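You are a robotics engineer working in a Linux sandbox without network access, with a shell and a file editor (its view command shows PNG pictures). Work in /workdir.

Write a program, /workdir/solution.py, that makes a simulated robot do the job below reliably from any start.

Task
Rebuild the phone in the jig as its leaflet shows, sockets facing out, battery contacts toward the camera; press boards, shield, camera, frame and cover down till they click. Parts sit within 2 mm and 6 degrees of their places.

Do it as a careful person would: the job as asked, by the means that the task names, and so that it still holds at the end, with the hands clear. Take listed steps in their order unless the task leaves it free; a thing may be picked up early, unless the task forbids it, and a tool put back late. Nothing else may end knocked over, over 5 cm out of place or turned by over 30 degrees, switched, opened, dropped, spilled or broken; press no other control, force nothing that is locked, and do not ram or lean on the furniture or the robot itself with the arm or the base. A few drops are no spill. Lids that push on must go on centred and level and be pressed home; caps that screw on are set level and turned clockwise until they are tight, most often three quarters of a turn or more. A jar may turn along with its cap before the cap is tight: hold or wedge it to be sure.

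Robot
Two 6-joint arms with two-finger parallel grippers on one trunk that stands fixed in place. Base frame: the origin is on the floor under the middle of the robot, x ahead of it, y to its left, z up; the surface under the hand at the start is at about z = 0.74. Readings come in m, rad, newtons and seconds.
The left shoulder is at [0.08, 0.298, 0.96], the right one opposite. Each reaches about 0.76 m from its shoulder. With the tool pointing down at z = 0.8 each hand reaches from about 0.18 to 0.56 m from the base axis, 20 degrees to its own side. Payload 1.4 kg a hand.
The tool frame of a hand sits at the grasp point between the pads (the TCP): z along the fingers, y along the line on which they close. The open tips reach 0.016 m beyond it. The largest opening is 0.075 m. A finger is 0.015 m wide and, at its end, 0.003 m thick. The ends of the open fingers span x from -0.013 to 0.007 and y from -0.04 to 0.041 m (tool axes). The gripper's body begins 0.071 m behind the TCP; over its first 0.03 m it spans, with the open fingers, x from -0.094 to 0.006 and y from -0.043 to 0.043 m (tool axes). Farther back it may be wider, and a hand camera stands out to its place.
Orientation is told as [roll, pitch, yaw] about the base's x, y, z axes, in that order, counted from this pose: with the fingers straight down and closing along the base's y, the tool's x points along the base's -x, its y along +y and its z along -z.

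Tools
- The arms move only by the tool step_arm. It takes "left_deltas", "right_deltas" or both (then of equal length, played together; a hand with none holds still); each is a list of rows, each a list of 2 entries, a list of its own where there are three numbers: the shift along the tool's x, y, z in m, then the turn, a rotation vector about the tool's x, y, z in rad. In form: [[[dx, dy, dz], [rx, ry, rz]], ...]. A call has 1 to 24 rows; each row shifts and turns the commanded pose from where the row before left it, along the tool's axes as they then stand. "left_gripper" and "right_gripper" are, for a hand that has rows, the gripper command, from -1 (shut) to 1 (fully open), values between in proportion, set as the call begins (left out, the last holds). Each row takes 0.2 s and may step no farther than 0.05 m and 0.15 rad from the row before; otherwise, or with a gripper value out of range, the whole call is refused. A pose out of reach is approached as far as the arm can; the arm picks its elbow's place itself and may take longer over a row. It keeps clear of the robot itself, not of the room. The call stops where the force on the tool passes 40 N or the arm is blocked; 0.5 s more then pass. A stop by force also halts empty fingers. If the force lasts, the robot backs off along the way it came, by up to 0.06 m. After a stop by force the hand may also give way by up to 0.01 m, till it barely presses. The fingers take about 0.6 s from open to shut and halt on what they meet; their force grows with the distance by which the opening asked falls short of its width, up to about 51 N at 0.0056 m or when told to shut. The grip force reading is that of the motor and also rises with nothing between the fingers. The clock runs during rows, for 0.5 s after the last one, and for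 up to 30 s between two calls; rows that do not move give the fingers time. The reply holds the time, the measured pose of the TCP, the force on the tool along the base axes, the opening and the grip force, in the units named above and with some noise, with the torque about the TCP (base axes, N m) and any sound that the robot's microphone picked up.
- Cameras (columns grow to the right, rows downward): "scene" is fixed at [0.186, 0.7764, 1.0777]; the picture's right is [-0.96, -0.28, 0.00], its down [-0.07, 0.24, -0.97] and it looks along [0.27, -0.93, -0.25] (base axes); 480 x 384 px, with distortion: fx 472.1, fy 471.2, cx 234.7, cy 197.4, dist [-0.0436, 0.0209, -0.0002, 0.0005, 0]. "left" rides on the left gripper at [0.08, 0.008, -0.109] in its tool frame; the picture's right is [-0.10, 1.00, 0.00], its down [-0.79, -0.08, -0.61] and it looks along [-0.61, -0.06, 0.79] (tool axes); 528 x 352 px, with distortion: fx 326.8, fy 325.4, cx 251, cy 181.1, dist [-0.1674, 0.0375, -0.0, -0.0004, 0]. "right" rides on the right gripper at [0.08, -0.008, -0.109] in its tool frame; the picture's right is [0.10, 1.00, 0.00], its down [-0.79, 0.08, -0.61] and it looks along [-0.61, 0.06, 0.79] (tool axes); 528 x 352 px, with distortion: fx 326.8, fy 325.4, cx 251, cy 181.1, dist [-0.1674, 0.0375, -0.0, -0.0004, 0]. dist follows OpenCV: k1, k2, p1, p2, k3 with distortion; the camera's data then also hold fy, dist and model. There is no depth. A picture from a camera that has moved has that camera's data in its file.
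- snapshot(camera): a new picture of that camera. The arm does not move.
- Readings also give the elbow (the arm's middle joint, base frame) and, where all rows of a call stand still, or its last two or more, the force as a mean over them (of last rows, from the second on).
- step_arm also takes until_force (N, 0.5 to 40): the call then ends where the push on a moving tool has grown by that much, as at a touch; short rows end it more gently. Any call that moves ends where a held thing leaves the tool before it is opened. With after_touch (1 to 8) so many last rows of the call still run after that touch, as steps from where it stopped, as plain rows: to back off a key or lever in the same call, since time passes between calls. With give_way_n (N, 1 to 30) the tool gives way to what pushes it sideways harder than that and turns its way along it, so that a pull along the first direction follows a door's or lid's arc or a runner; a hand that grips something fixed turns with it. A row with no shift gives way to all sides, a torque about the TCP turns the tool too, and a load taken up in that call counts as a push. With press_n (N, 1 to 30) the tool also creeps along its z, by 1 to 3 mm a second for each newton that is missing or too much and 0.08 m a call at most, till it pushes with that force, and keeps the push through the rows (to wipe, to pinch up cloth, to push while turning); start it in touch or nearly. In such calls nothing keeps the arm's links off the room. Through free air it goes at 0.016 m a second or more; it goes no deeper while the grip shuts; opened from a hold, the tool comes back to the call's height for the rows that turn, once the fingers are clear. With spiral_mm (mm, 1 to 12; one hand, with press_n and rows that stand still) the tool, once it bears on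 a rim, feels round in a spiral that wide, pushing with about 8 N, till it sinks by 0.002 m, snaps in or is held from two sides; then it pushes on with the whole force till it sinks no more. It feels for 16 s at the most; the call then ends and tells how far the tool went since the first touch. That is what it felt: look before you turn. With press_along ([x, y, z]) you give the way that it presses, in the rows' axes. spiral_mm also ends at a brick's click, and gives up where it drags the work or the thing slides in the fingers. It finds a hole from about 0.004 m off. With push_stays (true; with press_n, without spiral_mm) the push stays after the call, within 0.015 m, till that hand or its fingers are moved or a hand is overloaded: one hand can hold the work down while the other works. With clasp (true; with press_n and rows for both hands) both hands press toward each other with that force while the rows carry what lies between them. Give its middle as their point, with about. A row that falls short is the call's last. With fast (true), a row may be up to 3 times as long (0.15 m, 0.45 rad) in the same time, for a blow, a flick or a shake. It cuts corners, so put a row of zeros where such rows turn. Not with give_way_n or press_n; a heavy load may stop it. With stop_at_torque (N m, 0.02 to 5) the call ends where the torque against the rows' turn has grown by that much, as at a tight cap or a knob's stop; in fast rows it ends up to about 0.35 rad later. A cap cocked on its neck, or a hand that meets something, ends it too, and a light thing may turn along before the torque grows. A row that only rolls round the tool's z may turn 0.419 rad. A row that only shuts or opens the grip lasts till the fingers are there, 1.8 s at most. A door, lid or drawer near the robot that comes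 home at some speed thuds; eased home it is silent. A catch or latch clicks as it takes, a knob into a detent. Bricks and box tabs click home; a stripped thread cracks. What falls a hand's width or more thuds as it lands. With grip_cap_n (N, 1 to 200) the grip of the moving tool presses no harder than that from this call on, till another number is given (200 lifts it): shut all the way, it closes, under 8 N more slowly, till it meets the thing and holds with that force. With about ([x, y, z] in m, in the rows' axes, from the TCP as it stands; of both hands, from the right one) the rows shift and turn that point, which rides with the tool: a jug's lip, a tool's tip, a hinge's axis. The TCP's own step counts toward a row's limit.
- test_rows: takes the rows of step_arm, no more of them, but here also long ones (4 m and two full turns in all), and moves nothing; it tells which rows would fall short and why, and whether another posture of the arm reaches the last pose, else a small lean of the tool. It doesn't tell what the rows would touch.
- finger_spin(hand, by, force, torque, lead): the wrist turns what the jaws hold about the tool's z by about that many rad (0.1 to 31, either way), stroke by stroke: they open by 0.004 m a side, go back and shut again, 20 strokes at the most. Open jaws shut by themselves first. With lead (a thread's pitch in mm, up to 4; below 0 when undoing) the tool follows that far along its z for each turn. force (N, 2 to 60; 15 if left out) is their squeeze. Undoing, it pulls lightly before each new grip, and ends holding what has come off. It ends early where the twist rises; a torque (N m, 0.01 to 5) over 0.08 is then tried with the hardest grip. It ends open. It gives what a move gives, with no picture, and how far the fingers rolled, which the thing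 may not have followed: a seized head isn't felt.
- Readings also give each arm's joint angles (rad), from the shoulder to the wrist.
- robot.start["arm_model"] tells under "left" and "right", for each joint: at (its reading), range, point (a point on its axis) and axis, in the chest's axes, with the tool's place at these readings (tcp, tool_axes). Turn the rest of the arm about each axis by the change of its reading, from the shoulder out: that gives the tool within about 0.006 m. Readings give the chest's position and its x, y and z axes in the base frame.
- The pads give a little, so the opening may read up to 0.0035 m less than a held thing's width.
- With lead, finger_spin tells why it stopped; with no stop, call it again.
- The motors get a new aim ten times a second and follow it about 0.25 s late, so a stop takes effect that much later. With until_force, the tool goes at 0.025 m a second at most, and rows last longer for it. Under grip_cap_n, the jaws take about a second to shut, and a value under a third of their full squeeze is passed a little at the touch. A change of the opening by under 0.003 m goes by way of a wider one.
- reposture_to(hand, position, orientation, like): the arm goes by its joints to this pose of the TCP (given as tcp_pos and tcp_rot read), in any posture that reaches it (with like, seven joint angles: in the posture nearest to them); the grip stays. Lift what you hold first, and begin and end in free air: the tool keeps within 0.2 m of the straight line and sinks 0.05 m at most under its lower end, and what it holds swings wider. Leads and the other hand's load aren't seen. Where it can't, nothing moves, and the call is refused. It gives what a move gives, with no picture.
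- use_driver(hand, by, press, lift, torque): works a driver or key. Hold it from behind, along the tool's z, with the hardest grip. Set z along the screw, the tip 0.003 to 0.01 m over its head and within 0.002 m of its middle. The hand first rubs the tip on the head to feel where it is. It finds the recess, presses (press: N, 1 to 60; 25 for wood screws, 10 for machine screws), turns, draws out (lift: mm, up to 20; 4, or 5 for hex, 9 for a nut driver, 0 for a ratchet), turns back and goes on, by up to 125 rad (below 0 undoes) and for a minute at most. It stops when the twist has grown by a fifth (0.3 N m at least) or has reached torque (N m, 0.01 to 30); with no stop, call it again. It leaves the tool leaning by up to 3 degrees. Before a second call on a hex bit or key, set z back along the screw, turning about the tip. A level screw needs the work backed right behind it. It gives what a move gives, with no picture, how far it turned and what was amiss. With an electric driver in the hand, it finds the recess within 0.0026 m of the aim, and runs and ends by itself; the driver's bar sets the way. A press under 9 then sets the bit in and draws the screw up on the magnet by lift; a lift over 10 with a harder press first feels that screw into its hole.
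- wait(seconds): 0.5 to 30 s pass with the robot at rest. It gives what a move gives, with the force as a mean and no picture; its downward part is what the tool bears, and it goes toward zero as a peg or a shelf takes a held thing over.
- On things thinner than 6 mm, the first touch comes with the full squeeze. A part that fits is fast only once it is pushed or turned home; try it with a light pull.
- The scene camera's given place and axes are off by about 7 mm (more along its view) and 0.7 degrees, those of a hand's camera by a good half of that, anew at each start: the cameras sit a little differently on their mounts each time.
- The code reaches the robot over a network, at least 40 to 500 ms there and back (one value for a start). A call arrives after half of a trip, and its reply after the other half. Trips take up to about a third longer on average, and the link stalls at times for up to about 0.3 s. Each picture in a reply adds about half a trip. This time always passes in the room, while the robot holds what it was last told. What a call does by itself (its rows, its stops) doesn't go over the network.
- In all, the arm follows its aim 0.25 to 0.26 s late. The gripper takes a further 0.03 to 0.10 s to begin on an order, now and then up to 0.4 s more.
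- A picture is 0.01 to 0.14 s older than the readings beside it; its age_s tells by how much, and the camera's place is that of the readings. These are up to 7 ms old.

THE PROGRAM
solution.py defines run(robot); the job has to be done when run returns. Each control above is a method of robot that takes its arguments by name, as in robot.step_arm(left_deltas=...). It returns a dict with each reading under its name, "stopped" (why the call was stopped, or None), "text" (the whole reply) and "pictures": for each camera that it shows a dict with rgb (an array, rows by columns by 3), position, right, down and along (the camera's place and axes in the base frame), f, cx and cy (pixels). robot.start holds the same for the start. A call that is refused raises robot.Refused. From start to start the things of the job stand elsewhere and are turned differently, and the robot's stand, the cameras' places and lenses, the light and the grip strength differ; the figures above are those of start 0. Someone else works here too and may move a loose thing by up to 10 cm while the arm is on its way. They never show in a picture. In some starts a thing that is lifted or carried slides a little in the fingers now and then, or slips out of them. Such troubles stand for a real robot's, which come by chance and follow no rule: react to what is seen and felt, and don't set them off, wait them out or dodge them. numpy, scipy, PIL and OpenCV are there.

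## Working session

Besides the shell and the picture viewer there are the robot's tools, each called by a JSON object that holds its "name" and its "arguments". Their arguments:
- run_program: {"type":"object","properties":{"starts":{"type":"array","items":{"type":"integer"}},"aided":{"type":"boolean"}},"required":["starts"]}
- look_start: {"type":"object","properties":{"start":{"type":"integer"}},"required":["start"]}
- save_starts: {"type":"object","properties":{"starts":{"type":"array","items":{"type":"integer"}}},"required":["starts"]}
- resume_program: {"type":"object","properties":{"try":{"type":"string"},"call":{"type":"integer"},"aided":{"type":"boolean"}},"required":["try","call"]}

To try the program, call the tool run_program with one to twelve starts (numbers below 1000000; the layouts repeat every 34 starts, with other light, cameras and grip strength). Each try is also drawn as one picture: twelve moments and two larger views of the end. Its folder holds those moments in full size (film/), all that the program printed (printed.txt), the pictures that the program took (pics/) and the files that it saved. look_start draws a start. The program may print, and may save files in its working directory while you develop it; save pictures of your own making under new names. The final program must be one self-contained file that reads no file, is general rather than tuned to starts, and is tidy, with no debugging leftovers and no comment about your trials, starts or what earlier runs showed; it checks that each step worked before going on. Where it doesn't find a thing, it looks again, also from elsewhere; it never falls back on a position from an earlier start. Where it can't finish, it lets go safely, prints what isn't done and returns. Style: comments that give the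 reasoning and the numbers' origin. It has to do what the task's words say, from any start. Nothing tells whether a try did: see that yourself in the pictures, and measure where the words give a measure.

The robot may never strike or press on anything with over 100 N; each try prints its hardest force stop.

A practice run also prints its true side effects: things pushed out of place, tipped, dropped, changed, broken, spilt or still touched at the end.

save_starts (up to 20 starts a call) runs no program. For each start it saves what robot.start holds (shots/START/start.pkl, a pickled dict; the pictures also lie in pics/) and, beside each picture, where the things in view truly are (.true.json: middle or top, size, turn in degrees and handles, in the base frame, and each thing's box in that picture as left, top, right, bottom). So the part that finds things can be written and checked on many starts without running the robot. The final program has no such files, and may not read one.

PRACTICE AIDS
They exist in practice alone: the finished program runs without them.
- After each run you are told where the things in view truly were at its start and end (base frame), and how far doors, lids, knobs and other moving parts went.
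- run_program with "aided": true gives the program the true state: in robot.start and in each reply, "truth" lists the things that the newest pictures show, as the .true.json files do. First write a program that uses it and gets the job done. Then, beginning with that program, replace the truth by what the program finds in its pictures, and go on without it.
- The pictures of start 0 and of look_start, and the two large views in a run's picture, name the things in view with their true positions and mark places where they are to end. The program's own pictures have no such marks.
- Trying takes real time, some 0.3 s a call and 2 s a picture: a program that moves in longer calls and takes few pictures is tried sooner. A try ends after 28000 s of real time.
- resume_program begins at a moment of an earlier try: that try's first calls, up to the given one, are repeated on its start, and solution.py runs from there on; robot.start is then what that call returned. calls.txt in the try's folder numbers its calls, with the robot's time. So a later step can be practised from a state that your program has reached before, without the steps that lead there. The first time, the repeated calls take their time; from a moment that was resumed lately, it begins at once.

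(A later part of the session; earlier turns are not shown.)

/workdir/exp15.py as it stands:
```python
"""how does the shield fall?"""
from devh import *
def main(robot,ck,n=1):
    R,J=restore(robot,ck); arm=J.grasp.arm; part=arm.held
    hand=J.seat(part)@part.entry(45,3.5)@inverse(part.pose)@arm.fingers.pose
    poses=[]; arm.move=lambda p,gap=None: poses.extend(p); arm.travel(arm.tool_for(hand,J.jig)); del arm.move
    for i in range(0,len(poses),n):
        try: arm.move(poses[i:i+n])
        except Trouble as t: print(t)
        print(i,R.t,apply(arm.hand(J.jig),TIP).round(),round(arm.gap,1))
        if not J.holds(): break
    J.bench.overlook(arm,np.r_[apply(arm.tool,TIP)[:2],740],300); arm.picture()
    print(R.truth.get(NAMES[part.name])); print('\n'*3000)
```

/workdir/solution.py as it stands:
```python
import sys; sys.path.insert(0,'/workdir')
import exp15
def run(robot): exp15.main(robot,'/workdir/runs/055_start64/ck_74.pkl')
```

```bash
cd /workdir; head -c 29000 src/f_job.py
```

```text
# ---------------------------------------------------------------------------------------------
# The job.

class Grasp:
    """Which arm takes a part, and how: the hand's pose in the part's axes."""

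    def __init__(self, arm, part, heading, tilt):
        self.arm, self.part, self.heading = arm, part, heading
        self.width = part.widths[heading // 90 % 2]
        self.squeeze = 3.0      # mm by which the opening asked falls short of that, at 9 N a mm
        self.hand = pose(axes=tool_axes(90 + heading, tilt))
        self.tip = np.r_[part.hold, np.mean(part.tips)]
        if part.round:
            # It touches the pads along one upright line, and is squeezed out once the top of that leaves them.
            # So the fingers' corner is put where that point lies equally far inside both of its edges.
            # Half of the squeeze leaves a quarter of the energy with which it would then be shot away.
            self.tip[1], self.squeeze = (part.height - self.tip[2]) * np.tan(np.radians(tilt - 45)), 1.5
        self.hand[:3, 3] = self.tip - self.hand[:3, :3] @ TIP


def levelled(at):
    return pose(at[:3, 3], yaw=yaw_of(at))


class Job:
    IN_JIG = spread((0.9, 0.9, 0.15), (0.2, 0.15, 0.6))     # the phone has 1.3 mm of play there
    BEYOND = 3.5        # mm by which a lid starts beyond the phone, where the round corners leave it room sideways
    FIRM = 3.5          # N upward at which something bears the hand; the joints' friction alone reads up to 2.5

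    def __init__(self, robot):
        self.bench = Bench(robot)
        self.jig, self.chassis = self.bench.jig, self.bench.chassis
        self.buzzer = next(part for part in self.bench.parts if part.round)
        self.grasp = None       # the last one taken
        self.unseen = 0         # in how many pictures running the held part has not been made out
        self.popped = 0         # how many parts have popped out and not clicked in again
        self.tampings = 2       # how often the buzzer may still be levelled

    # Places

    def seat(self, part):
        return self.chassis.pose @ part.seat

    def offset(self, part):
        """A part's pose from its seat."""
        return inverse(self.seat(part)) @ (self.grasp.arm.camera(self.jig)[0] @ part.pose if part.carried else part.pose)

    def miss(self, part, goal):
        """The twist (mm and degrees) that the part's lead lacks of a pose given from the seat."""
        return DEGREES * twist_between(self.offset(part) @ part.lead, goal @ part.lead)

    def tips_on(self, part):
        """Where the fingertips are on the held part."""
        return apply(inverse(part.pose) @ self.grasp.arm.fingers.pose, TIP)

    # Taking a part

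    def plan(self, part, goals, site, headings):
        """The best grasp that reaches a part where it lies and at those goals, or None.

        An upright hand sees best and a bent elbow moves most finely. Past a tilt of 50 degrees
        the hand's camera would come down on the table.
        """
        options = []
        for arm, heading in itertools.product(self.bench.arms, headings):
            for tilt in range(20, 51, 5) if part.widths[heading // 90 % 2] else []:
                grasp, elbow = Grasp(arm, part, heading, tilt), 1.0
                for at, where in [(levelled(part.pose), part.site)] + [(goal, site) for goal in goals]:
                    tool = arm.tool_for(at @ grasp.hand, where)
                    if not arm.linkage.reaches(tool):
                        break
                    elbow = min(elbow, arm.linkage.solve(tool)[0][2])
                else:
                    options.append((tilt + abs(heading) / 10 + 40 * (1 - elbow) + 150 * max(0, 0.78 - elbow), grasp))
        return min(options, key=lambda option: option[0])[1] if options else None

    def fetch(self, part):
        """Takes a part so that it can go into the phone; failing that, first lays it down better turned."""
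        seat = self.seat(part)
        headings = (0, -90, 90) if part.name == "battery" else (0,)
        goals = [seat, seat @ part.entry(0)]
        errand = [self.seat(self.buzzer)] if part.name == "earphone socket" else []
        grasp = self.plan(part, goals + errand, self.jig, headings) or self.plan(part, goals, self.jig, headings)
        if grasp:
            return self.pick(grasp)
        board, place = self.resting_place(part)
        for angle in sorted(range(-150, 151, 30), key=abs):
            goal = pose(place[:3, 3], yaw=yaw_of(seat) + angle)
            grasp = self.plan(part, [goal], board, (0, -90, 90, 180))
            if grasp:
                self.pick(grasp)
                return self.set_down(part, goal @ grasp.hand, board)
        raise Trouble(f"the {part.name} is out of reach")

    def resting_place(self, part):
        """A large part has its posts. A small one is safer on the free patch amid the white board."""
        board = next(board for board in self.bench.boards if part in board.layout)
        return board, board.base.pose @ (part.home if part.half.max() > 15 else pose((10, 20, 5.6)))

    def look_at(self, arm, part):
        """Looks at a part that is to be taken. If it is not where it was, it counts as lost."""
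        site, fix = part.site, part.site.fix
        for _ in range(2):
            view = self.bench.look(arm, site)
            if view.trusted and view.support(part) > 0.33:
                return
        if not view.trusted:
            self.bench.resight(arm, site)
            if site.fix is not fix:
                raise Trouble(f"the {site.base.name} has been moved")
        self.lose(part)

    @staticmethod
    def lose(part):
        part.site.give_up(part)
        part.mistaken.append(part.pose)
        raise Trouble(f"the {part.name} is not where it was")

    def pick(self, grasp):
        bench, arm, part, site = self.bench, grasp.arm, grasp.part, grasp.part.site
        self.grasp, self.unseen = grasp, 0
        bench.take_turn(arm)
        bench.acquaint(arm, site)
        # In the phone, and round the logic board's can, the fingers have only 2.5 mm a side.
        gap = grasp.width + (4 if site is self.jig and part.half.max() < 15 else 4.5 if part.hold[0] > 5 else 8)
        low, high = part.tips
        wide = grasp.width > 30
        window = np.array([1, 3 if wide else 0.85 if part.round else 1.1 if part.half.max() < 8 else 1.6, 0.35 * (high - low), 1.5, 0.6 if wide else 1.2, 1.5])

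        def target(height):
            return arm.tool_for(raised(levelled(part.pose) @ grasp.hand, height), site)

        def tips():
            return levelled(part.pose) @ pose(grasp.tip, yaw=grasp.heading)

        def tips_within(margin):
            return (np.abs(apply(inverse(tips()) @ arm.hand(site), TIP)) < window[:3] * margin).all()

        arm.travel(target(45), gap)
        self.look_at(arm, part)
        arm.shift(target(13))
        arm.creep(target(7), tips(), (1.5, 2, 2, 2, 2, 2))
        self.look_at(arm, part)
        for _ in range(8):
            arm.creep(target(0), tips(), window)
            self.look_at(arm, part)
            if tips_within([1.6, 1.3, 1.3]):
                break
        else:
            raise Trouble(f"the fingers do not come to rest at the {part.name}")
        arm.grip(grasp.width - grasp.squeeze)
        # Closing may slide the part; in the phone it may also right it.
        part.spread = spread((1, 1, 0.5), (4, 4, 3)) if site is self.jig else spread((1, 1, 0.12), (1, 1, 2))
        bench.look(arm, site)
        part.misses = 0 if self.holds() else part.misses + 1
        if part.misses or not tips_within([2, 2, 1.6]):
            # From down here the camera cannot tell how far it has been pushed, so the next try starts from above.
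            arm.grip(gap)
            part.spread = part.spread + spread((2, 2, 0.1), (1, 1, 4))
            if part.misses > 1:
                self.lose(part)
            raise Trouble(f"no good hold of the {part.name}")
        site.give_up(part)
        part.pose, part.former, part.carried, arm.held = inverse(arm.camera(site)[0]) @ part.pose, None, True, part
        part.spread = part.spread + spread(0.15, 0.7)
        arm.lift()

    def holds(self):
        """On a part the pads give by about a third of the squeeze; on nothing the jaws come to the opening asked."""
        return -0.75 * self.grasp.squeeze < self.grasp.arm.gap - self.grasp.width < 1.5

    def let_go(self, part, site):
        """Ends the push first, as fingertips that bear on a board drag it out of its catches when they open."""
        arm = self.grasp.arm
        part.pose, arm.held = arm.camera(site)[0] @ part.pose, None
        part.spread = spread((1, 1, 0.7), (4, 4, 3))
        site.receive(part)
        arm.relax()
        # By less than 3 mm the jaws would go by way of a wider opening, for which there is no room between the parts.
        arm.grip(self.grasp.width + (3.5 if self.grasp.width < 30 else 6))
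        arm.lift()

    def set_down(self, part, hand, board):
        """Lays the held part down, with the hand turned as in that pose."""
        arm, bench = self.grasp.arm, self.bench
        place = self.resting_place(part)[1]

        def target(height):
            at = hand @ inverse(arm.fingers.pose) @ part.pose
            lowest = min(apply(at, part.corners)[:, 2].min(), apply(hand, TIP)[2])
            return arm.tool_for(pose([*(place[:2, 3] - at[:2, 3]), place[2, 3] - lowest + height]) @ hand, board)

        bench.acquaint(arm, board)
        arm.travel(target(45))
        bench.look(arm, board)
        arm.shift(target(13))
        for height in (6, 0.5):
            arm.creep(target(height), place, (1.5, 1.5, 1, 2, 2, 2))
            bench.look(arm, board)
        self.let_go(part, board)
        part.pose = pose([*part.pose[:2, 3], place[2, 3]], yaw=yaw_of(part.pose))
        part.spread = spread((2, 2, 0.1), (0.5, 0.5, 5))

    def lay_aside(self, part):
        """It is laid as it is to go into the phone, but a long part rather as its posts stand."""
        arm, (board, place) = self.grasp.arm, self.resting_place(part)
        hands = [at @ self.grasp.hand for at in (pose(place[:3, 3], yaw=yaw_of(self.seat(part))), place)]
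        hands = [hand for hand in hands if arm.linkage.reaches(arm.tool_for(hand, board))] or hands[:1]
        self.set_down(part, hands[-1 if part.half.max() > 25 else 0], board)

    # Putting it in

    def jolt(self):
        """When touched, the phone may shift in the jig; it is never far from its middle."""
        if self.grasp.part.name == "frame":
            return      # the little that the frame leaves in view of the chassis would only mislead
        chassis, base = self.chassis, self.jig.base.pose
        chassis.pose = base @ from_twist(0.85 * to_twist(inverse(base) @ chassis.pose))
        chassis.spread = 0.72 * chassis.spread + 0.28 * self.IN_JIG

    def look_in(self, arm):
        part = arm.held
        if arm.pushing:
            self.jolt()
        if arm.pushing and part:
            # What is pushed on may swivel between the pads.
            part.spread = part.spread + self.bench.slide(arm, spread(0, (1.5, 0, 0)))
        view = self.bench.look(arm, self.jig)
        if part and not self.holds():
            raise Trouble(f"the {part.name} has left the fingers")
        self.unseen = self.unseen + 1 if part and view.support(part) < 0.25 else 0

    def clicked(self, part):
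        """Whether the part in work has snapped in. Which part a pop comes from is not to be heard, so pops are counted."""
        while self.bench.sounds:
            sound = self.bench.sounds.pop(0)
            if sound == "snap" and part.press and not part.clicked:
                part.clicked = True
            else:
                self.popped = max(0, self.popped + (sound == "pop") - (sound == "snap"))
        return part.clicked

    @staticmethod
    def window(part):
        """How closely a part is steered: the pockets' bevelled rims take it in from about 0.6 mm off."""
        return np.r_[0.6, 0.9 if part.lid else 0.6, 1.5, 1.2, np.minimum(1.5, np.degrees(0.4 / part.half))]

    def hover(self, arm, part):
        """Brings the part to 3 mm over the rim. Gives False if it has slid too far in the fingers."""
        def target(height):
            hand = self.seat(part) @ part.entry(height, self.BEYOND) @ inverse(part.pose) @ arm.fingers.pose
            return arm.tool_for(hand, self.jig)

        def well_held():
            slid = DEGREES * to_twist(inverse(part.pose) @ arm.fingers.pose @ inverse(self.grasp.hand))
            return (self.tips_on(part)[2] > part.tips[0] - 1 and np.abs(slid[3:]).max() < 12 and self.unseen < 3
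                    and lean_of(target(0) @ pose(axes=DOWN)) < 58 and arm.linkage.reaches(pose([-12, 0, 0]) @ target(0)))

        self.bench.acquaint(arm, self.jig)
        if not well_held():
            return False
        arm.travel(target(45))
        self.look_in(arm)
        if not well_held():
            return False
        arm.shift(target(part.rim + 14))
        arm.creep(target(part.rim + 8), self.seat(part) @ part.lead, (1.5, 2, 2, 2, 2, 2))
        self.look_in(arm)
        window = self.window(part) * [1.3, 1.6, 1.3, 1, 1, 1]
        for _ in range(5):
            if not well_held():
                return False
            arm.creep(target(part.rim + 2.5), self.seat(part) @ part.lead, window)
            self.look_in(arm)
            if self.clicked(part) or (np.abs(self.miss(part, part.entry(part.rim + 2.5, self.BEYOND))) < 1.5 * window).all():
                return True
        raise Trouble(f"the {part.name} does not come to rest over its place")

    def steer(self, arm, part, goal, steps, firm=FIRM, low=-np.inf, shutting=False):
        """Steers the held part toward a pose, or till it is that low, and looks.

        It goes down only by about 1 mm a step, and only till something bears it.
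        """
        arm.pushing = True
        window = self.window(part) * [0.6, 0.6, 0.3, 0.7, 1, 1]
        lead = pose([*part.hold, 0]) if shutting else part.lead
        for _ in range(steps):
            miss, borne = DEGREES * twist_between(self.offset(part) @ lead, goal @ lead), arm.force[2]
            miss[3] *= not shutting
            # A reading below 0 tells that the joints' friction has to be turned round first, at about 0.3 N a mm.
            miss[2] = np.clip(miss[2], 1.5 * min(borne, 0) - 1.3, 0)
            if borne > firm:
                miss[2:5] = [borne > firm + 2, 0, 0]
            if self.clicked(part) or (np.abs(miss) < window).all():
                break
            arm.step(miss, self.seat(part) @ lead, window)
            if self.offset(part)[2, 3] < low and arm.force[2] < firm:
                break
        if not self.clicked(part):
            self.look_in(arm)

    def rub_in(self, arm, part):
        """Rubs the level part over the rim till it has sunk into its pocket, or as far as the fingers let it.

        The camera looks along y and judges that worst. So a part that stays on the rim is swept to and fro that way.
        """
        aims, swept = [1.3, -1.3, 2.6, -2.6, 0, 0], 0
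        aim = stays = 0
        for turns in range(16):
            x, y, z = self.offset(part)[:3, 3]
            aside = max(abs(x), abs(y) - swept)
            sunk = max(0.45, 0.4 * part.rim, 1.07 * part.rim - self.tips_on(part)[2] + 0.3)
            if self.clicked(part) or z < sunk and aside < 0.6 + 0.3 * (part.rim - z) + 0.03 * turns:
                return
            if aside > 5:
                break
            arrived = max(abs(x), abs(y - aim)) < 0.8
            stays += arrived and arm.force[2] > self.FIRM
            if swept or stays > 2:
                if not aims:
                    return
                aim = aims.pop(0)
                swept = max(swept, abs(aim))
            depth = 1.5 if arrived or swept else 0.4
            self.steer(arm, part, pose([0, aim, min(z, part.rim) - depth]), 5, self.FIRM + 0.2 * min(turns, 8), sunk - 0.2)
        raise Trouble(f"the {part.name} does not go in")

    def hook_on(self, arm, part):
        """Lowers a lid's far wall behind the phone and draws it back, so that the round corners centre it. Then shuts it."""
        self.steer(arm, part, part.entry(part.rim - 2, self.BEYOND), 14)
        for turns in range(7):
            x, y, z = -self.miss(part, np.eye(4))[:3]
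            low = z < part.rim - 0.6
            if self.clicked(part) or y < 0.7 and abs(x) < 0.55 + 0.1 * turns and (low or turns > 2):
                break
            if y < -2.5 or abs(x) > 4 or turns == 6:
                raise Trouble(f"the {part.name} does not go on")
            # A wall that is not yet below the rim would pass over it, so it is only brought near.
            self.steer(arm, part, part.entry(part.rim - 2, -1.6 if low else 0.8), 6, self.FIRM + 0.4 * turns)
        # The hand does not turn for this: with its far edge borne, the lid swivels between the pads.
        # A third of the grip lets it do so easily; the full one would lever that edge down on the camera and pop it.
        arm.ease(9)
        for height in (4, 0.5, -1):
            self.steer(arm, part, pose([0, -0.7, height]), 7, shutting=True)       # drawn back a little, to keep the far wall in touch

    def push(self, arm, sideways, down):
        arm.bear(self.chassis.pose[:3, :3] @ [*sideways, -down])

    def tamp(self, arm, part, under):
        """Presses on another part with the level underside of the held one. Gives False if that has slid in the fingers."""
        seat, rim = part.seat, part.rim
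        part.seat, part.rim = raised(under.seat, under.height), 0.7
        try:
            if not self.hover(arm, part):
                return False
            # Once in touch it is not steered any more, as rubbing would tip the other part.
            self.steer(arm, part, np.eye(4), 8, low=0.8)
            for force in (1.5, 3, 4.5, 6):
                if arm.force[2] < self.FIRM + 1:
                    self.push(arm, (0, 0), force)
            arm.lift()
            return True
        finally:
            part.seat, part.rim = seat, rim

    def level_buzzer(self, arm, part):
        """The buzzer's ring is tapered, and holds it at whatever slant the opening fingers leave it: up to 8 degrees."""
        buzzer = self.buzzer
        while self.tampings:
            self.tampings -= 1
            if not self.tamp(arm, part, buzzer):
                return
            self.bench.single_out(buzzer)
            try:
                if self.inspect(arm, buzzer):
                    self.report(buzzer)
                    if lean_of(self.offset(buzzer)) < 3:
                        self.tampings = 0
            finally:
                self.bench.build_in(buzzer)

    def insert(self, part):
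        arm = self.grasp.arm
        if part.name == "earphone socket":
            self.level_buzzer(arm, part)
        if not self.hover(arm, part):
            return self.lay_aside(part)
        (self.hook_on if part.lid else self.rub_in)(arm, part)
        # It is pressed while the fingers still keep it from turning.
        for force in (1.5, 3, 5, 8):
            if part.press and not self.clicked(part):
                self.push(arm, (0, 0), force)
        self.let_go(part, self.jig)
        self.check(arm, part)

    # Checking and mending

    def inspect(self, arm, part):
        """Measures a part in the phone from two sides; from one alone, farther and higher look alike. Gives whether it is there."""
        self.jolt()
        self.jolt()
        part.pose, part.spread = self.seat(part), spread((1, 1, 0.7), (4, 4, 3))
        point, views = self.seat(part)[:3, 3], []
        inward = -35 if arm.side == "left" else 35
        for distance, heading in ((150, 0), (150, inward), (200, inward / 2), (200, -inward / 2)):
            if len(views) < 2 and self.bench.overlook(arm, point, distance + part.half[1], heading):
                view = self.bench.look(arm, self.jig)
                views += [view] * int(view.support(self.jig.base, self.chassis) > 0.42 and view.support(part) > 0.3)
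        if self.clicked(part) and not self.popped:
            return True
        if not views:
            return False

        # With one side on the rim a part's top is off by only 2 or 3 px, so each way of lying is tried by itself.
        seat = inverse(self.chassis.pose) @ self.seat(part)
        rocks = part.round      # the buzzer does, about its middle, by 0.115 rad, till its edge meets the floor
        merit, at, at_spread = self.bench.weigh(part, views, seat, spread((0.5, 0.5, 0.15), (1, 1, 2)))
        fits = [(merit + 3, at, at_spread)]       # the best of eight wrong guesses gains up to 3 by chance
        if not rocks or np.linalg.norm(self.offset(part)[:3, 3]) > 1:
            fits.append(self.bench.weigh(part, views, inverse(self.chassis.pose) @ part.pose, spread(0.3, 1)))
        for angle in np.radians(range(0, 360, 45)):
            way = np.array([np.cos(angle), np.sin(angle), 0])
            slope = 0.115 if rocks else part.rim / (2 * np.hypot(*(way[:2] * part.half)))
            guess = seat @ pose((way + [0, 0, part.rim / 2]) * (not rocks), turn(slope * np.cross(way, [0, 0, 1])))
            fits.append(self.bench.weigh(part, views, guess, spread((0.4, 0.4, 0.2), 0.7) if rocks else spread((0.7, 0.7, 0.2), (2, 2, 5))))
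        _, at, part.spread = max(fits, key=lambda fit: fit[0])
        part.pose = self.chassis.pose @ at
        return True

    def check(self, arm, part):
        if not self.inspect(arm, part):
            self.jig.give_up(part)
            raise Trouble(f"the {part.name} is not in its place")

    def within(self, part, shift, height):
        """The task allows 2 mm and 6 degrees; a quarter of that is left for the error of measuring."""
        miss = DEGREES * to_twist(self.offset(part))
        lean = min(4, np.degrees(1.2 / part.half.max()) + 0.5) * height
        turned = abs(miss[5])
        if part.round:      # the buzzer is levelled afterwards
            lean, turned = 9 * height, 0
        return np.hypot(*miss[:2]) < shift + part.lid and miss[2] < height and np.hypot(*miss[3:5]) < lean and turned < 4.5 * height

    def touch(self, part, aside=(0, 0)):
        """Sets the shut fingertips on a part in the phone. Gives the arm."""
        at = self.chassis.pose @ self.bench.built[part] if part in self.bench.built else part.pose
        point = apply(at, part.press or (*aside, part.height))
        for tilt, arm in itertools.product(range(20, 51, 5), self.bench.arms):
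            hand = pose(axes=tool_axes(90 + yaw_of(self.chassis.pose), tilt))
            hand[:3, 3] = point - hand[:3, :3] @ TIP
            if arm.linkage.reaches(pose([15, 0, 0]) @ arm.tool_for(hand, self.jig)):
                break
        else:
            raise Trouble(f"the {part.name} is out of reach")
        self.bench.take_turn(arm)
        self.bench.acquaint(arm, self.jig)
        arm.travel(arm.tool_for(raised(hand, 45), self.jig), 0)
        self.look_in(arm)
        arm.shift(arm.tool_for(raised(hand, 13), self.jig))
        for height, window in ((6, 1.5), (2.5, 1), (0.6, 1)):
            arm.creep(arm.tool_for(raised(hand, height), self.jig), pose(point), (window, window, window, 3, 3, 3))
            if height > 1:
                self.look_in(arm)
        return arm

    def nudge(self, part):
        """Rubs a part toward its seat with the fingertips, and presses it down; a loose one on its higher side."""
        away = self.offset(part)
        arm = self.touch(part, 0.45 * part.half * away[2, :2] / max(np.linalg.norm(away[2, :2]), 0.05))
        way = -(away[:2, 3] - part.height * away[:2, 2])
        way /= max(np.linalg.norm(way), 0.5)
        steps = [(0, 2.5), (1.5, 2.5), (2.5, 3), (3, 3.5), (0, 4.5)] + [(0, force) for force in (6, 9, 13) if part.press]
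        for sideways, force in steps:
            if not self.clicked(part):
                self.push(arm, sideways * way, force)
        arm.lift()
        self.check(arm, part)

    def refasten(self, part):
        """After a pop, presses the parts that can be reached till as many have clicked again: the neighbours first, then all in order."""
        fastened = [other for other in self.bench.built if other.press]
        lids = [other for other in fastened if other.lid]
        if lids:
            fastened = [other for other in fastened if other.seat[2, 3] + other.height > lids[-1].seat[2, 3] + lids[-1].height - 0.1]
        neighbours = [other for other in fastened if np.linalg.norm(other.seat[:2, 3] - part.seat[:2, 3]) < 30]
        for other in neighbours + fastened:
            if self.popped:
                print(f"Something has popped; pressing the {other.name} again.")
                arm = self.touch(other)
                for force in (3, 5, 8, 11):
                    self.clicked(other)
                    if self.popped:
                        self.push(arm, (0, 0), force)
                arm.lift()
                self.clicked(other)

    def recover(self, part):
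        """Gets the hands clear after a step has failed. A part that has left the fingers counts as lost."""
        for arm in self.bench.arms:
            if arm.held and not self.holds():
                part.pose, part.carried, arm.held = arm.camera(self.jig)[0] @ part.pose, False, None
            if arm.held and self.clicked(part):
                self.let_go(part, self.jig)
            elif arm.tool[2, 3] < CRUISE - 20:
                arm.lift()

    def done(self, part):
        """A part clicks only in its place, so a click counts for more than a measurement."""
        if part.press:
            return self.clicked(part) and self.within(part, 3, 2.5)
        return self.within(part, 1.5, 1)

    def report(self, part):
        miss = DEGREES * to_twist(self.offset(part))
        angle = np.linalg.norm(miss[3:5] if part.round else miss[3:])
        print(f"The {part.name} {'has clicked in' if part.clicked else 'lies'} {np.linalg.norm(miss[:3]):.1f} mm and {angle:.1f} degrees off its place.")

    def install(self, part):
        """Works on a part till it is seen in its place, and has clicked if it is to."""
        nudged = failed = False
        for _ in range(24):
            try:
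                if failed:
                    failed = False
                    self.recover(part)
                elif part in self.bench.built:
                    return self.refasten(part)
                elif part.carried:
                    nudged = False
                    self.insert(part)
                elif part.site is None:
                    self.bench.search(part)
                elif part.site is not self.jig:
                    self.fetch(part)
                elif self.done(part):
                    if part.name == "frame":
                        self.chassis.pose = levelled(part.pose) @ inverse(part.seat)
                    self.report(part)
                    self.bench.build_in(part)
                elif part.clicked and self.popped:
                    part.clicked, self.popped = False, self.popped - 1
                elif self.within(part, 3, 3.5) and not part.clicked and not nudged:
                    nudged = True
                    self.nudge(part)
                else:
                    self.fetch(part)
            except Trouble as trouble:
                print(trouble)
                failed = True
        raise Trouble(f"the {part.name} does not get into its place")

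    def withdraw(self):
        """Lays down what is still held, and takes both hands away."""
        for arm in self.bench.arms:
            try:
                if arm.held:
                    self.lay_aside(arm.held)
                self.bench.park(arm)
            except Trouble as trouble:
                print(trouble)


def run(robot):
    job = Job(robot)
    try:
        job.bench.survey()
        for part in job.bench.parts:
            job.install(part)
    except Trouble as trouble:
        print(trouble)
    job.withdraw()
    missing = [part.name for part in job.bench.parts if part not in job.bench.built]
    if missing:
        print("Not in the phone: " + ", ".join(missing))
    if job.popped:
        print("A part has popped and has not clicked in again.")
    if not missing and not job.popped:
        print("The phone is rebuilt.")
```

```bash
cd /workdir; tail -c +29001 src/f_job.py
```

```text
(no output)
```

```bash
cd /workdir; cat devh.py; cat mk.sh; cat sh.sh; cat build.sh; cat exp13.py | head -80; ls runs | tail -5; nproc; free -g
```

```text
"""development harness"""
import sys,time,pickle,os,traceback; sys.path.insert(0,'/workdir')
os.environ['OMP_NUM_THREADS']='1'
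import numpy as np, cv2
import prog as S
from prog import *
np.set_printoptions(precision=2,suppress=True,linewidth=200)
MAXFAIL=6; MAXSEARCH=2
SKIP=('stopped in','t:','left_','right_','chest','left joints','right joints')
NAMES={'logic board':'teal logic board','shield':'silver shield cover','camera':'square camera module','buzzer':'round gold buzzer motor','earphone socket':'blue earphone socket','speaker':'black ringer speaker','port board':'green port board','frame':'white middle frame','battery':'slim black battery','cover':'red back cover'}
def tr(R,part):
    t=R.truth.get(NAMES[part.name]); c=R.truth.get('stripped grey chassis')
    if t and c:
        d=1000*(np.array(t['centre'])-c['centre']); print(f"   TRUTH[{t['n']}]",part.name,'xy',np.round([-d[1]-part.seat[0,3],d[0]-part.seat[1,3]],1),'yaw',t['yaw']-c['yaw'],'tilt',t['tilt'],t['foot_top_z'],'chassis',c['centre'],c['yaw'])
class Rob:
    def __init__(s,robot,start=None,n=0): s.robot=robot; s.start=start or robot.start; s.Refused=robot.Refused; s.n=n; s.truth={}; s.t=0; s.t0=time.time()
    def __getstate__(s): return {}
    def __getattr__(s,name):
        if name.startswith('__'): raise AttributeError(name)
        def f(**kw):
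            r=getattr(s.robot,name)(**kw); s.n+=1; s.t=r.get('t',s.t)
            for t in r.get('truth',[]) or []: s.truth[t['name']]=dict(t,n=s.n)
            if name=='snapshot':
                if 'heard' in r.get('text',''): print(f'   [{s.n}] snapshot',re.findall('heard.*',r['text']))
            else:
                ex=[l[:110] for l in r['text'].split('\n') if l.strip() and not l.startswith(SKIP)]
                if ex or r.get('stopped'): print(f'   [{s.n}] t={s.t}',r.get("stopped") or '',ex)
            return r
        return f
def gam(im,g=0.65): return (255*(np.clip(im,0,255)/255)**g).astype(np.uint8)[...,::-1].copy()
def zoom(view,centre=None,half=(70,50),scale=4,mode='pd'):
    P=view.picture
    if centre is None:
        f=[at for t,at in view.placed if t.name=='fingers'][0]; centre=apply(f,TIP+[0,0,3])
    elif isinstance(centre,str): centre=[at for t,at in view.placed if t.name.startswith(centre)][0][:3,3]
    c=P.project(np.array(centre,float)); hx,hy=half
    X,Y=np.meshgrid(np.arange(hx,-hx,-1/scale),np.arange(hy,-hy,-1/scale)); uv=np.stack([X,Y],-1)+c
    im=gam(P.sample(uv)); out=[]
    if 'p' in mode: out.append(im.copy())
    if 'd' in mode:
        E=Edges(P,view.placed,len(view.traced),3); d=im.copy()
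        w,pl=agreement(E.place,E.worth,np.zeros(len(E.place)),1.0) if len(E.place) else ([],[])
        for u,ww,wt in zip(E.uv,w,E.weight):
            a=(np.array(half)-(u-c))*scale
            cv2.circle(d,tuple((a*16).astype(int)),18,(0,255,0) if ww>0.2*wt else (0,0,255),-1,cv2.LINE_AA,4)
        out.append(d)
    if 'r' in mode: out.append(gam(cv2.GaussianBlur(cast(uv/P.f,view.placed)[1][...,:3].astype(np.float32),(0,0),0.5*scale)))
    return np.hstack(out)
def tw(T): return (to_twist(T)*DEGREES).round(1)
def instrument(R):
    os.makedirs('z',exist_ok=True)
    look0=S.Bench.look; sight0=S.Bench.sight; cr0=S.Arm.creep
    def look(self,arm,site,*a,**k):
        cam,sp=arm.camera(site,1); t0=time.process_time(); v=look0(self,arm,site,*a,**k); t0=time.process_time()-t0
        d=twist_between(cam@inverse(arm.mount),v.camera@inverse(arm.mount))*DEGREES
        print(f' look[{R.n}] {arm.side[0]} {t0:.1f}s q{v.support(*[t for t in v.traced if not t.carried]):.2f} d',d.round(1),' '.join(f'{t.name[:3]}{v.support(t):.2f}' for t,n in zip(v.traced,v.sought) if n>3))
        w=copy.copy(v); w.picture=copy.copy(v.picture); w.picture.rgb=v.picture.rgb.astype(np.uint8)
        pickle.dump(w,open(f'z/{R.n:03d}.pkl','wb'))
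        return v
    def sight(self,arm,site,*a,**k):
        ok=sight0(self,arm,site,*a,**k); print(f' sight[{R.n}]',arm.side,site.base.name,ok,(site.base.pose[:3,3].round(),round(float(yaw_of(site.base.pose)),1)) if ok else ''); return ok
    def creep(self,tool,frame,*a,**k):
        tr=[]; mv=self.move
        m=lambda: -to_twist(inverse(frame)@tool@inverse(self.tool)@frame)
        tr.append(m())
        def move(*aa,**kk): mv(*aa,**kk); tr.append(m())
        self.move=move
        try: cr0(self,tool,frame,*a,**k)
        finally: del self.move
        print(f'  creep[{R.n}]',' '.join('(%.1f %.1f %.1f)'%tuple(x[:3]) for x in tr),'rot',(57.3*m()[3:]).round(1))
    lift0=S.Arm.lift; relax0=S.Arm.relax
    def traced(f,tag):
        def g(self):
            tr=[]; had='move' in self.__dict__; mv=self.move; t0=apply(self.tool,TIP); F0=self.force[2]
            def move(*aa,**kk): mv(*aa,**kk); tr.append('(%.1f %.1f %.1f|%.1f)'%(*(apply(self.tool,TIP)-t0),self.force[2]))
            self.move=move
            try: f(self)
            finally:
                if had: self.move=mv
                else: del self.move
            if tr: print(f'  {tag}[{R.n}] F{F0}',' '.join(tr))
        return g
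    S.Arm.lift=traced(lift0,'lift'); S.Arm.relax=traced(relax0,'relax')
    S.Arm.creep=creep; S.Bench.look=look; S.Bench.sight=sight
    steer0=Job.steer
    def steer(J,arm,p,goal,*a,**k):
        tr=[]; mv=arm.move
        m=lambda: '(%.1f %.1f %.1f|%.1f %.1f %.1f)'%(*(-J.miss(p,np.eye(4))[:3]),*(arm.force@J.chassis.pose[:3,:3]))
        tr.append(m())
        def move(*aa,**kk): mv(*aa,**kk); tr.append(m())
        arm.move=move
        try: steer0(J,arm,p,goal,*a,**k)
        finally:
            del arm.move
            print(f'  steer[{R.n}]',' '.join(tr))
    Job.steer=steer
    weigh0=Bench.weigh
    def weigh(b,p,*a):
        r=weigh0(b,p,*a); print('  weigh %.1f'%r[0],tw(inverse(p.seat)@r[1])); return r
    Bench.weigh=weigh
    def wrap(name,after=None,before=None,cls=Job):
        f=getattr(cls,name)
        def g(self,*a,**k):
            if before: before(self,*a,**k)
            r=f(self,*a,**k)
            if after: after(self,*a,**k)
            return r
        setattr(cls,name,g)
    def st(tag):
        def f(J,arm,*a):
            p=arm.held
            ex=f'{np.round(a[0],1)} {a[1]}' if tag=='.push' else ''
            if p: print(f'{tag}[{R.n}]',ex,'edge',(-J.miss(p,np.eye(4))).round(1),'F',arm.force,'tips',J.tips_on(p).round(1),round(arm.gap,1))
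            elif tag=='.push': print(f'.push[{R.n}]',ex,arm.force)
        return f
    wrap('look_in',st('.look')); wrap('push',st('.push')); wrap('hover',st('hover')); wrap('rub_in',st('rubbed')); wrap('hook_on',st('hooked'))
    wrap('pick',lambda J,g: print(f'picked[{R.n}] tip',(J.tips_on(g.part)-[*g.tip[:2],0]).round(1),'rot',tw(inverse(g.part.pose)@g.arm.fingers.pose@inverse(g.hand))[3:],round(g.arm.gap,1)),
         lambda J,g: print(f'pick[{R.n}]',g.part.name,g.arm.side,g.heading,round(180-lean_of(g.hand))))
    wrap('inspect',lambda J,arm,p: (print(f'INSPECT[{R.n}]',p.name,tw(J.offset(p)),'sd',(np.sqrt(np.diag(p.spread))*DEGREES).round(1),J.clicked(p),J.popped),tr(R,p),tr(R,J.bench.parts[3]) if p.name!='buzzer' and J.bench.parts[3] in J.bench.built else 0))
    wrap('tamp',lambda J,arm,p,u: print(f'TAMPED[{R.n}]'),lambda J,arm,p,u: (print(f'TAMP[{R.n}]'),tr(R,u)))
    wrap('insert',None,lambda J,p: checkpoint(R,J,f'{R.n}'))
    wrap('install',None,lambda J,p: (print('=====',p.name),checkpoint(R,J,f'{R.n}')))
    fails=[0]
    def cnt(J,p):
        fails[0]+=1
        if fails[0]>MAXFAIL: raise RuntimeError('too many recoveries')
    wrap('recover',None,cnt)
    wrap('recover',None,lambda J,p: (print(f'RECOVER[{R.n}]',J.grasp and J.grasp.arm.gap),tr(R,p)))
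    wrap('nudge',None,lambda J,p: print(f'NUDGE[{R.n}]'))
    wrap('touch',None,lambda J,p,*a: print(f'TOUCH[{R.n}]',p.name))
    wrap('set_down',None,lambda J,*a: print(f'SETDOWN[{R.n}]'))
    def cnt2(b,p):
        cnt2.n=getattr(cnt2,'n',0)+1
        if cnt2.n>MAXSEARCH: raise RuntimeError('too many searches')
    wrap('search',None,cnt2,Bench)
    wrap('search',lambda b,p,*a: (print(f'FOUND[{R.n}]',tw(p.pose)),tr(R,p)),lambda b,p,*a: print(f'SEARCH[{R.n}]'),Bench)
def loadview(f):
    v=pickle.load(open(f,'rb')); v.picture.rgb=v.picture.rgb.astype(np.float32); return v
def checkpoint(R,obj,tag):
    pickle.dump((R.n,R.start,obj),open(f'ck_{tag}.pkl','wb')); print(f'.ck {tag} t={R.t} real={time.time()-R.t0:.0f}')
def restore(robot,f):
    n,start,J=pickle.load(open(f,'rb')); R=Rob(robot,start,n)
    for a in J.bench.arms: a.robot=R; a.linkage.range[2,0]=0.3; a.__dict__.setdefault('eased',False); a.__dict__.setdefault('pushing',False)
    J.__dict__.setdefault('unseen',0)
    if J.grasp: J.grasp.__dict__.setdefault('squeeze',3.0)
    for p,q in zip(J.bench.parts,make_parts()):
        p.__dict__.setdefault('alike',q.alike); p.__dict__.setdefault('mistaken',[]); p.__dict__.setdefault('former',None); p.__dict__.setdefault('misses',0); p.seat,p.rim,p.round,p.tips=q.seat,q.rim,q.round,q.tips
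    return R,J
def main(robot,ck=None,which=range(10)):
    if ck: R,J=restore(robot,ck); instrument(R)
    else: R=Rob(robot); instrument(R); J=Job(R)
    try:
        if not ck: J.bench.survey()
        for i in which:
            if J.bench.parts[i] not in J.bench.built: J.install(J.bench.parts[i])
        if len(which)==10: J.withdraw()
    except Exception: traceback.print_exc(file=sys.stdout)
    print(f'END calls {R.n} real {time.time()-R.t0:.0f}'); print('\n'*3000)
#!/bin/sh
cd /workdir; ./build.sh; python3 -c "import devh" && printf "import sys; sys.path.insert(0,'/workdir')\nimport devh\ndef run(robot): devh.main(robot,$1)\n" > solution.py; date
#!/bin/sh
grep -v '^$\|^ look\|^  creep\|^  steer\|^  lift\|^  relax\|^  weigh\|^\.\|^ sight' /workdir/runs/$1*/printed.txt -h | cut -c1-170
#!/bin/sh
cd /workdir; cat src/[a-z]_*.py > prog.py
"""drops"""
from devh import *
import devh
devh.MAXFAIL=100
def drop(J,R,share):
    g=J.grasp; arm=g.arm; p=g.part
    if share:
        J.bench.acquaint(arm,J.jig)
        goal=arm.tool_for(raised(J.seat(p)@g.hand,45),J.jig)
        arm.travel(moved(arm.command,share*twist_between(arm.command,goal)))
    arm.grip(g.width+5); arm.grip(g.width-3)
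    J.recover(p); print(f'DROPPED[{R.n}]',p.name,tw(p.pose))
def show(R,p):
    t=R.truth.get(NAMES[p.name]); print('   truth',t and (t['n'],t['centre'],t['yaw'],t['tilt'],t['foot_top_z']),'est',p.pose[:3,3].round(1),round(yaw_of(p.pose)),round(lean_of(p.pose)))
def regain(J,R,p):
    for k in range(5):
        try:
            if p.carried: print('REGAINED',p.name); return True
            if p.site is None: J.bench.search(p,p.pose[:3,3]); show(R,p)
            else: J.fetch(p)
        except Trouble as t:
            print('trouble',t); show(R,p); J.recover(p)
            if 'not to be found' in str(t): break
    print('LOST',p.name); return p.carried
def main(robot,plan):
    R=Rob(robot); instrument(R); J=Job(R)
    spot0=Bench.spot
    def spot(b,arm,part,view):
        t0=time.process_time(); f=spot0(b,arm,part,view); print(f' spot[{R.n}] {time.process_time()-t0:.1f}s',f and (round(f.merit,1),round(f.support(f.traced[0]),2))); return f
    Bench.spot=spot
    J.bench.survey()
    for i,shares in plan:
        p=J.bench.parts[i]; print('=====',p.name)
        try:
            regain(J,R,p)
            for s in shares:
                if not p.carried: break
                drop(J,R,s); checkpoint(R,J,f'{R.n}'); regain(J,R,p)
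            if p.carried: J.lay_aside(p) if i>6 else drop(J,R,0)
        except Exception: traceback.print_exc(file=sys.stdout); break
    print(f'END calls {R.n} real {time.time()-R.t0:.0f}'); print('\n'*3000)
053_start55
054_start55
055_start49
055_start64
056_start64
2
               total        used        free      shared  buff/cache   available
Mem:               3           0           3           0           0           3
Swap:              0           0           0
```

```bash
cd /workdir; cat ed.py; grep -n "left the tool" -r runs/056_start64/printed.txt runs/056_start64/calls.txt | head; tail -5 runs/055_start49/calls.txt; grep -c snapshot runs/055_start49/calls.txt; grep '^ look' runs/055_start49/printed.txt | awk '{gsub("s","",$3); s+=$3} END {print s, NR}'; grep END runs/055_start49/printed.txt
```

```text
def sub(f,a,b,n=1):
    s=open(f).read(); assert s.count(a)>=1,(f,a)
    if n==1: assert s.count(a)==1,(f,a,s.count(a))
    open(f,'w').write(s.replace(a,b))
A='src/a_geometry.py';B='src/b_shapes.py'; C='src/c_vision.py'; D='src/d_arm.py'; E='src/e_bench.py'; F='src/f_job.py'
runs/056_start64/printed.txt:11:   [85] t=92.2 stopped in row 1 (left hand): the held thing left the tool; the commanded pose is now the measured one []
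runs/056_start64/printed.txt:31:prog.Trouble: stopped in row 1 (left hand): the held thing left the tool; the commanded pose is now the measured one
619 711.0 s step_arm
620 711.1 s snapshot
621 714.1 s step_arm
622 714.3 s snapshot
623 718.9 s step_arm
128
42.4 123
END calls 623 real 994
```

```bash
cd /workdir; ./mk.sh ""; cat solution.py
```

```text
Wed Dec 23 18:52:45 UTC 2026
import sys; sys.path.insert(0,'/workdir')
import devh
def run(robot): devh.main(robot,)
```

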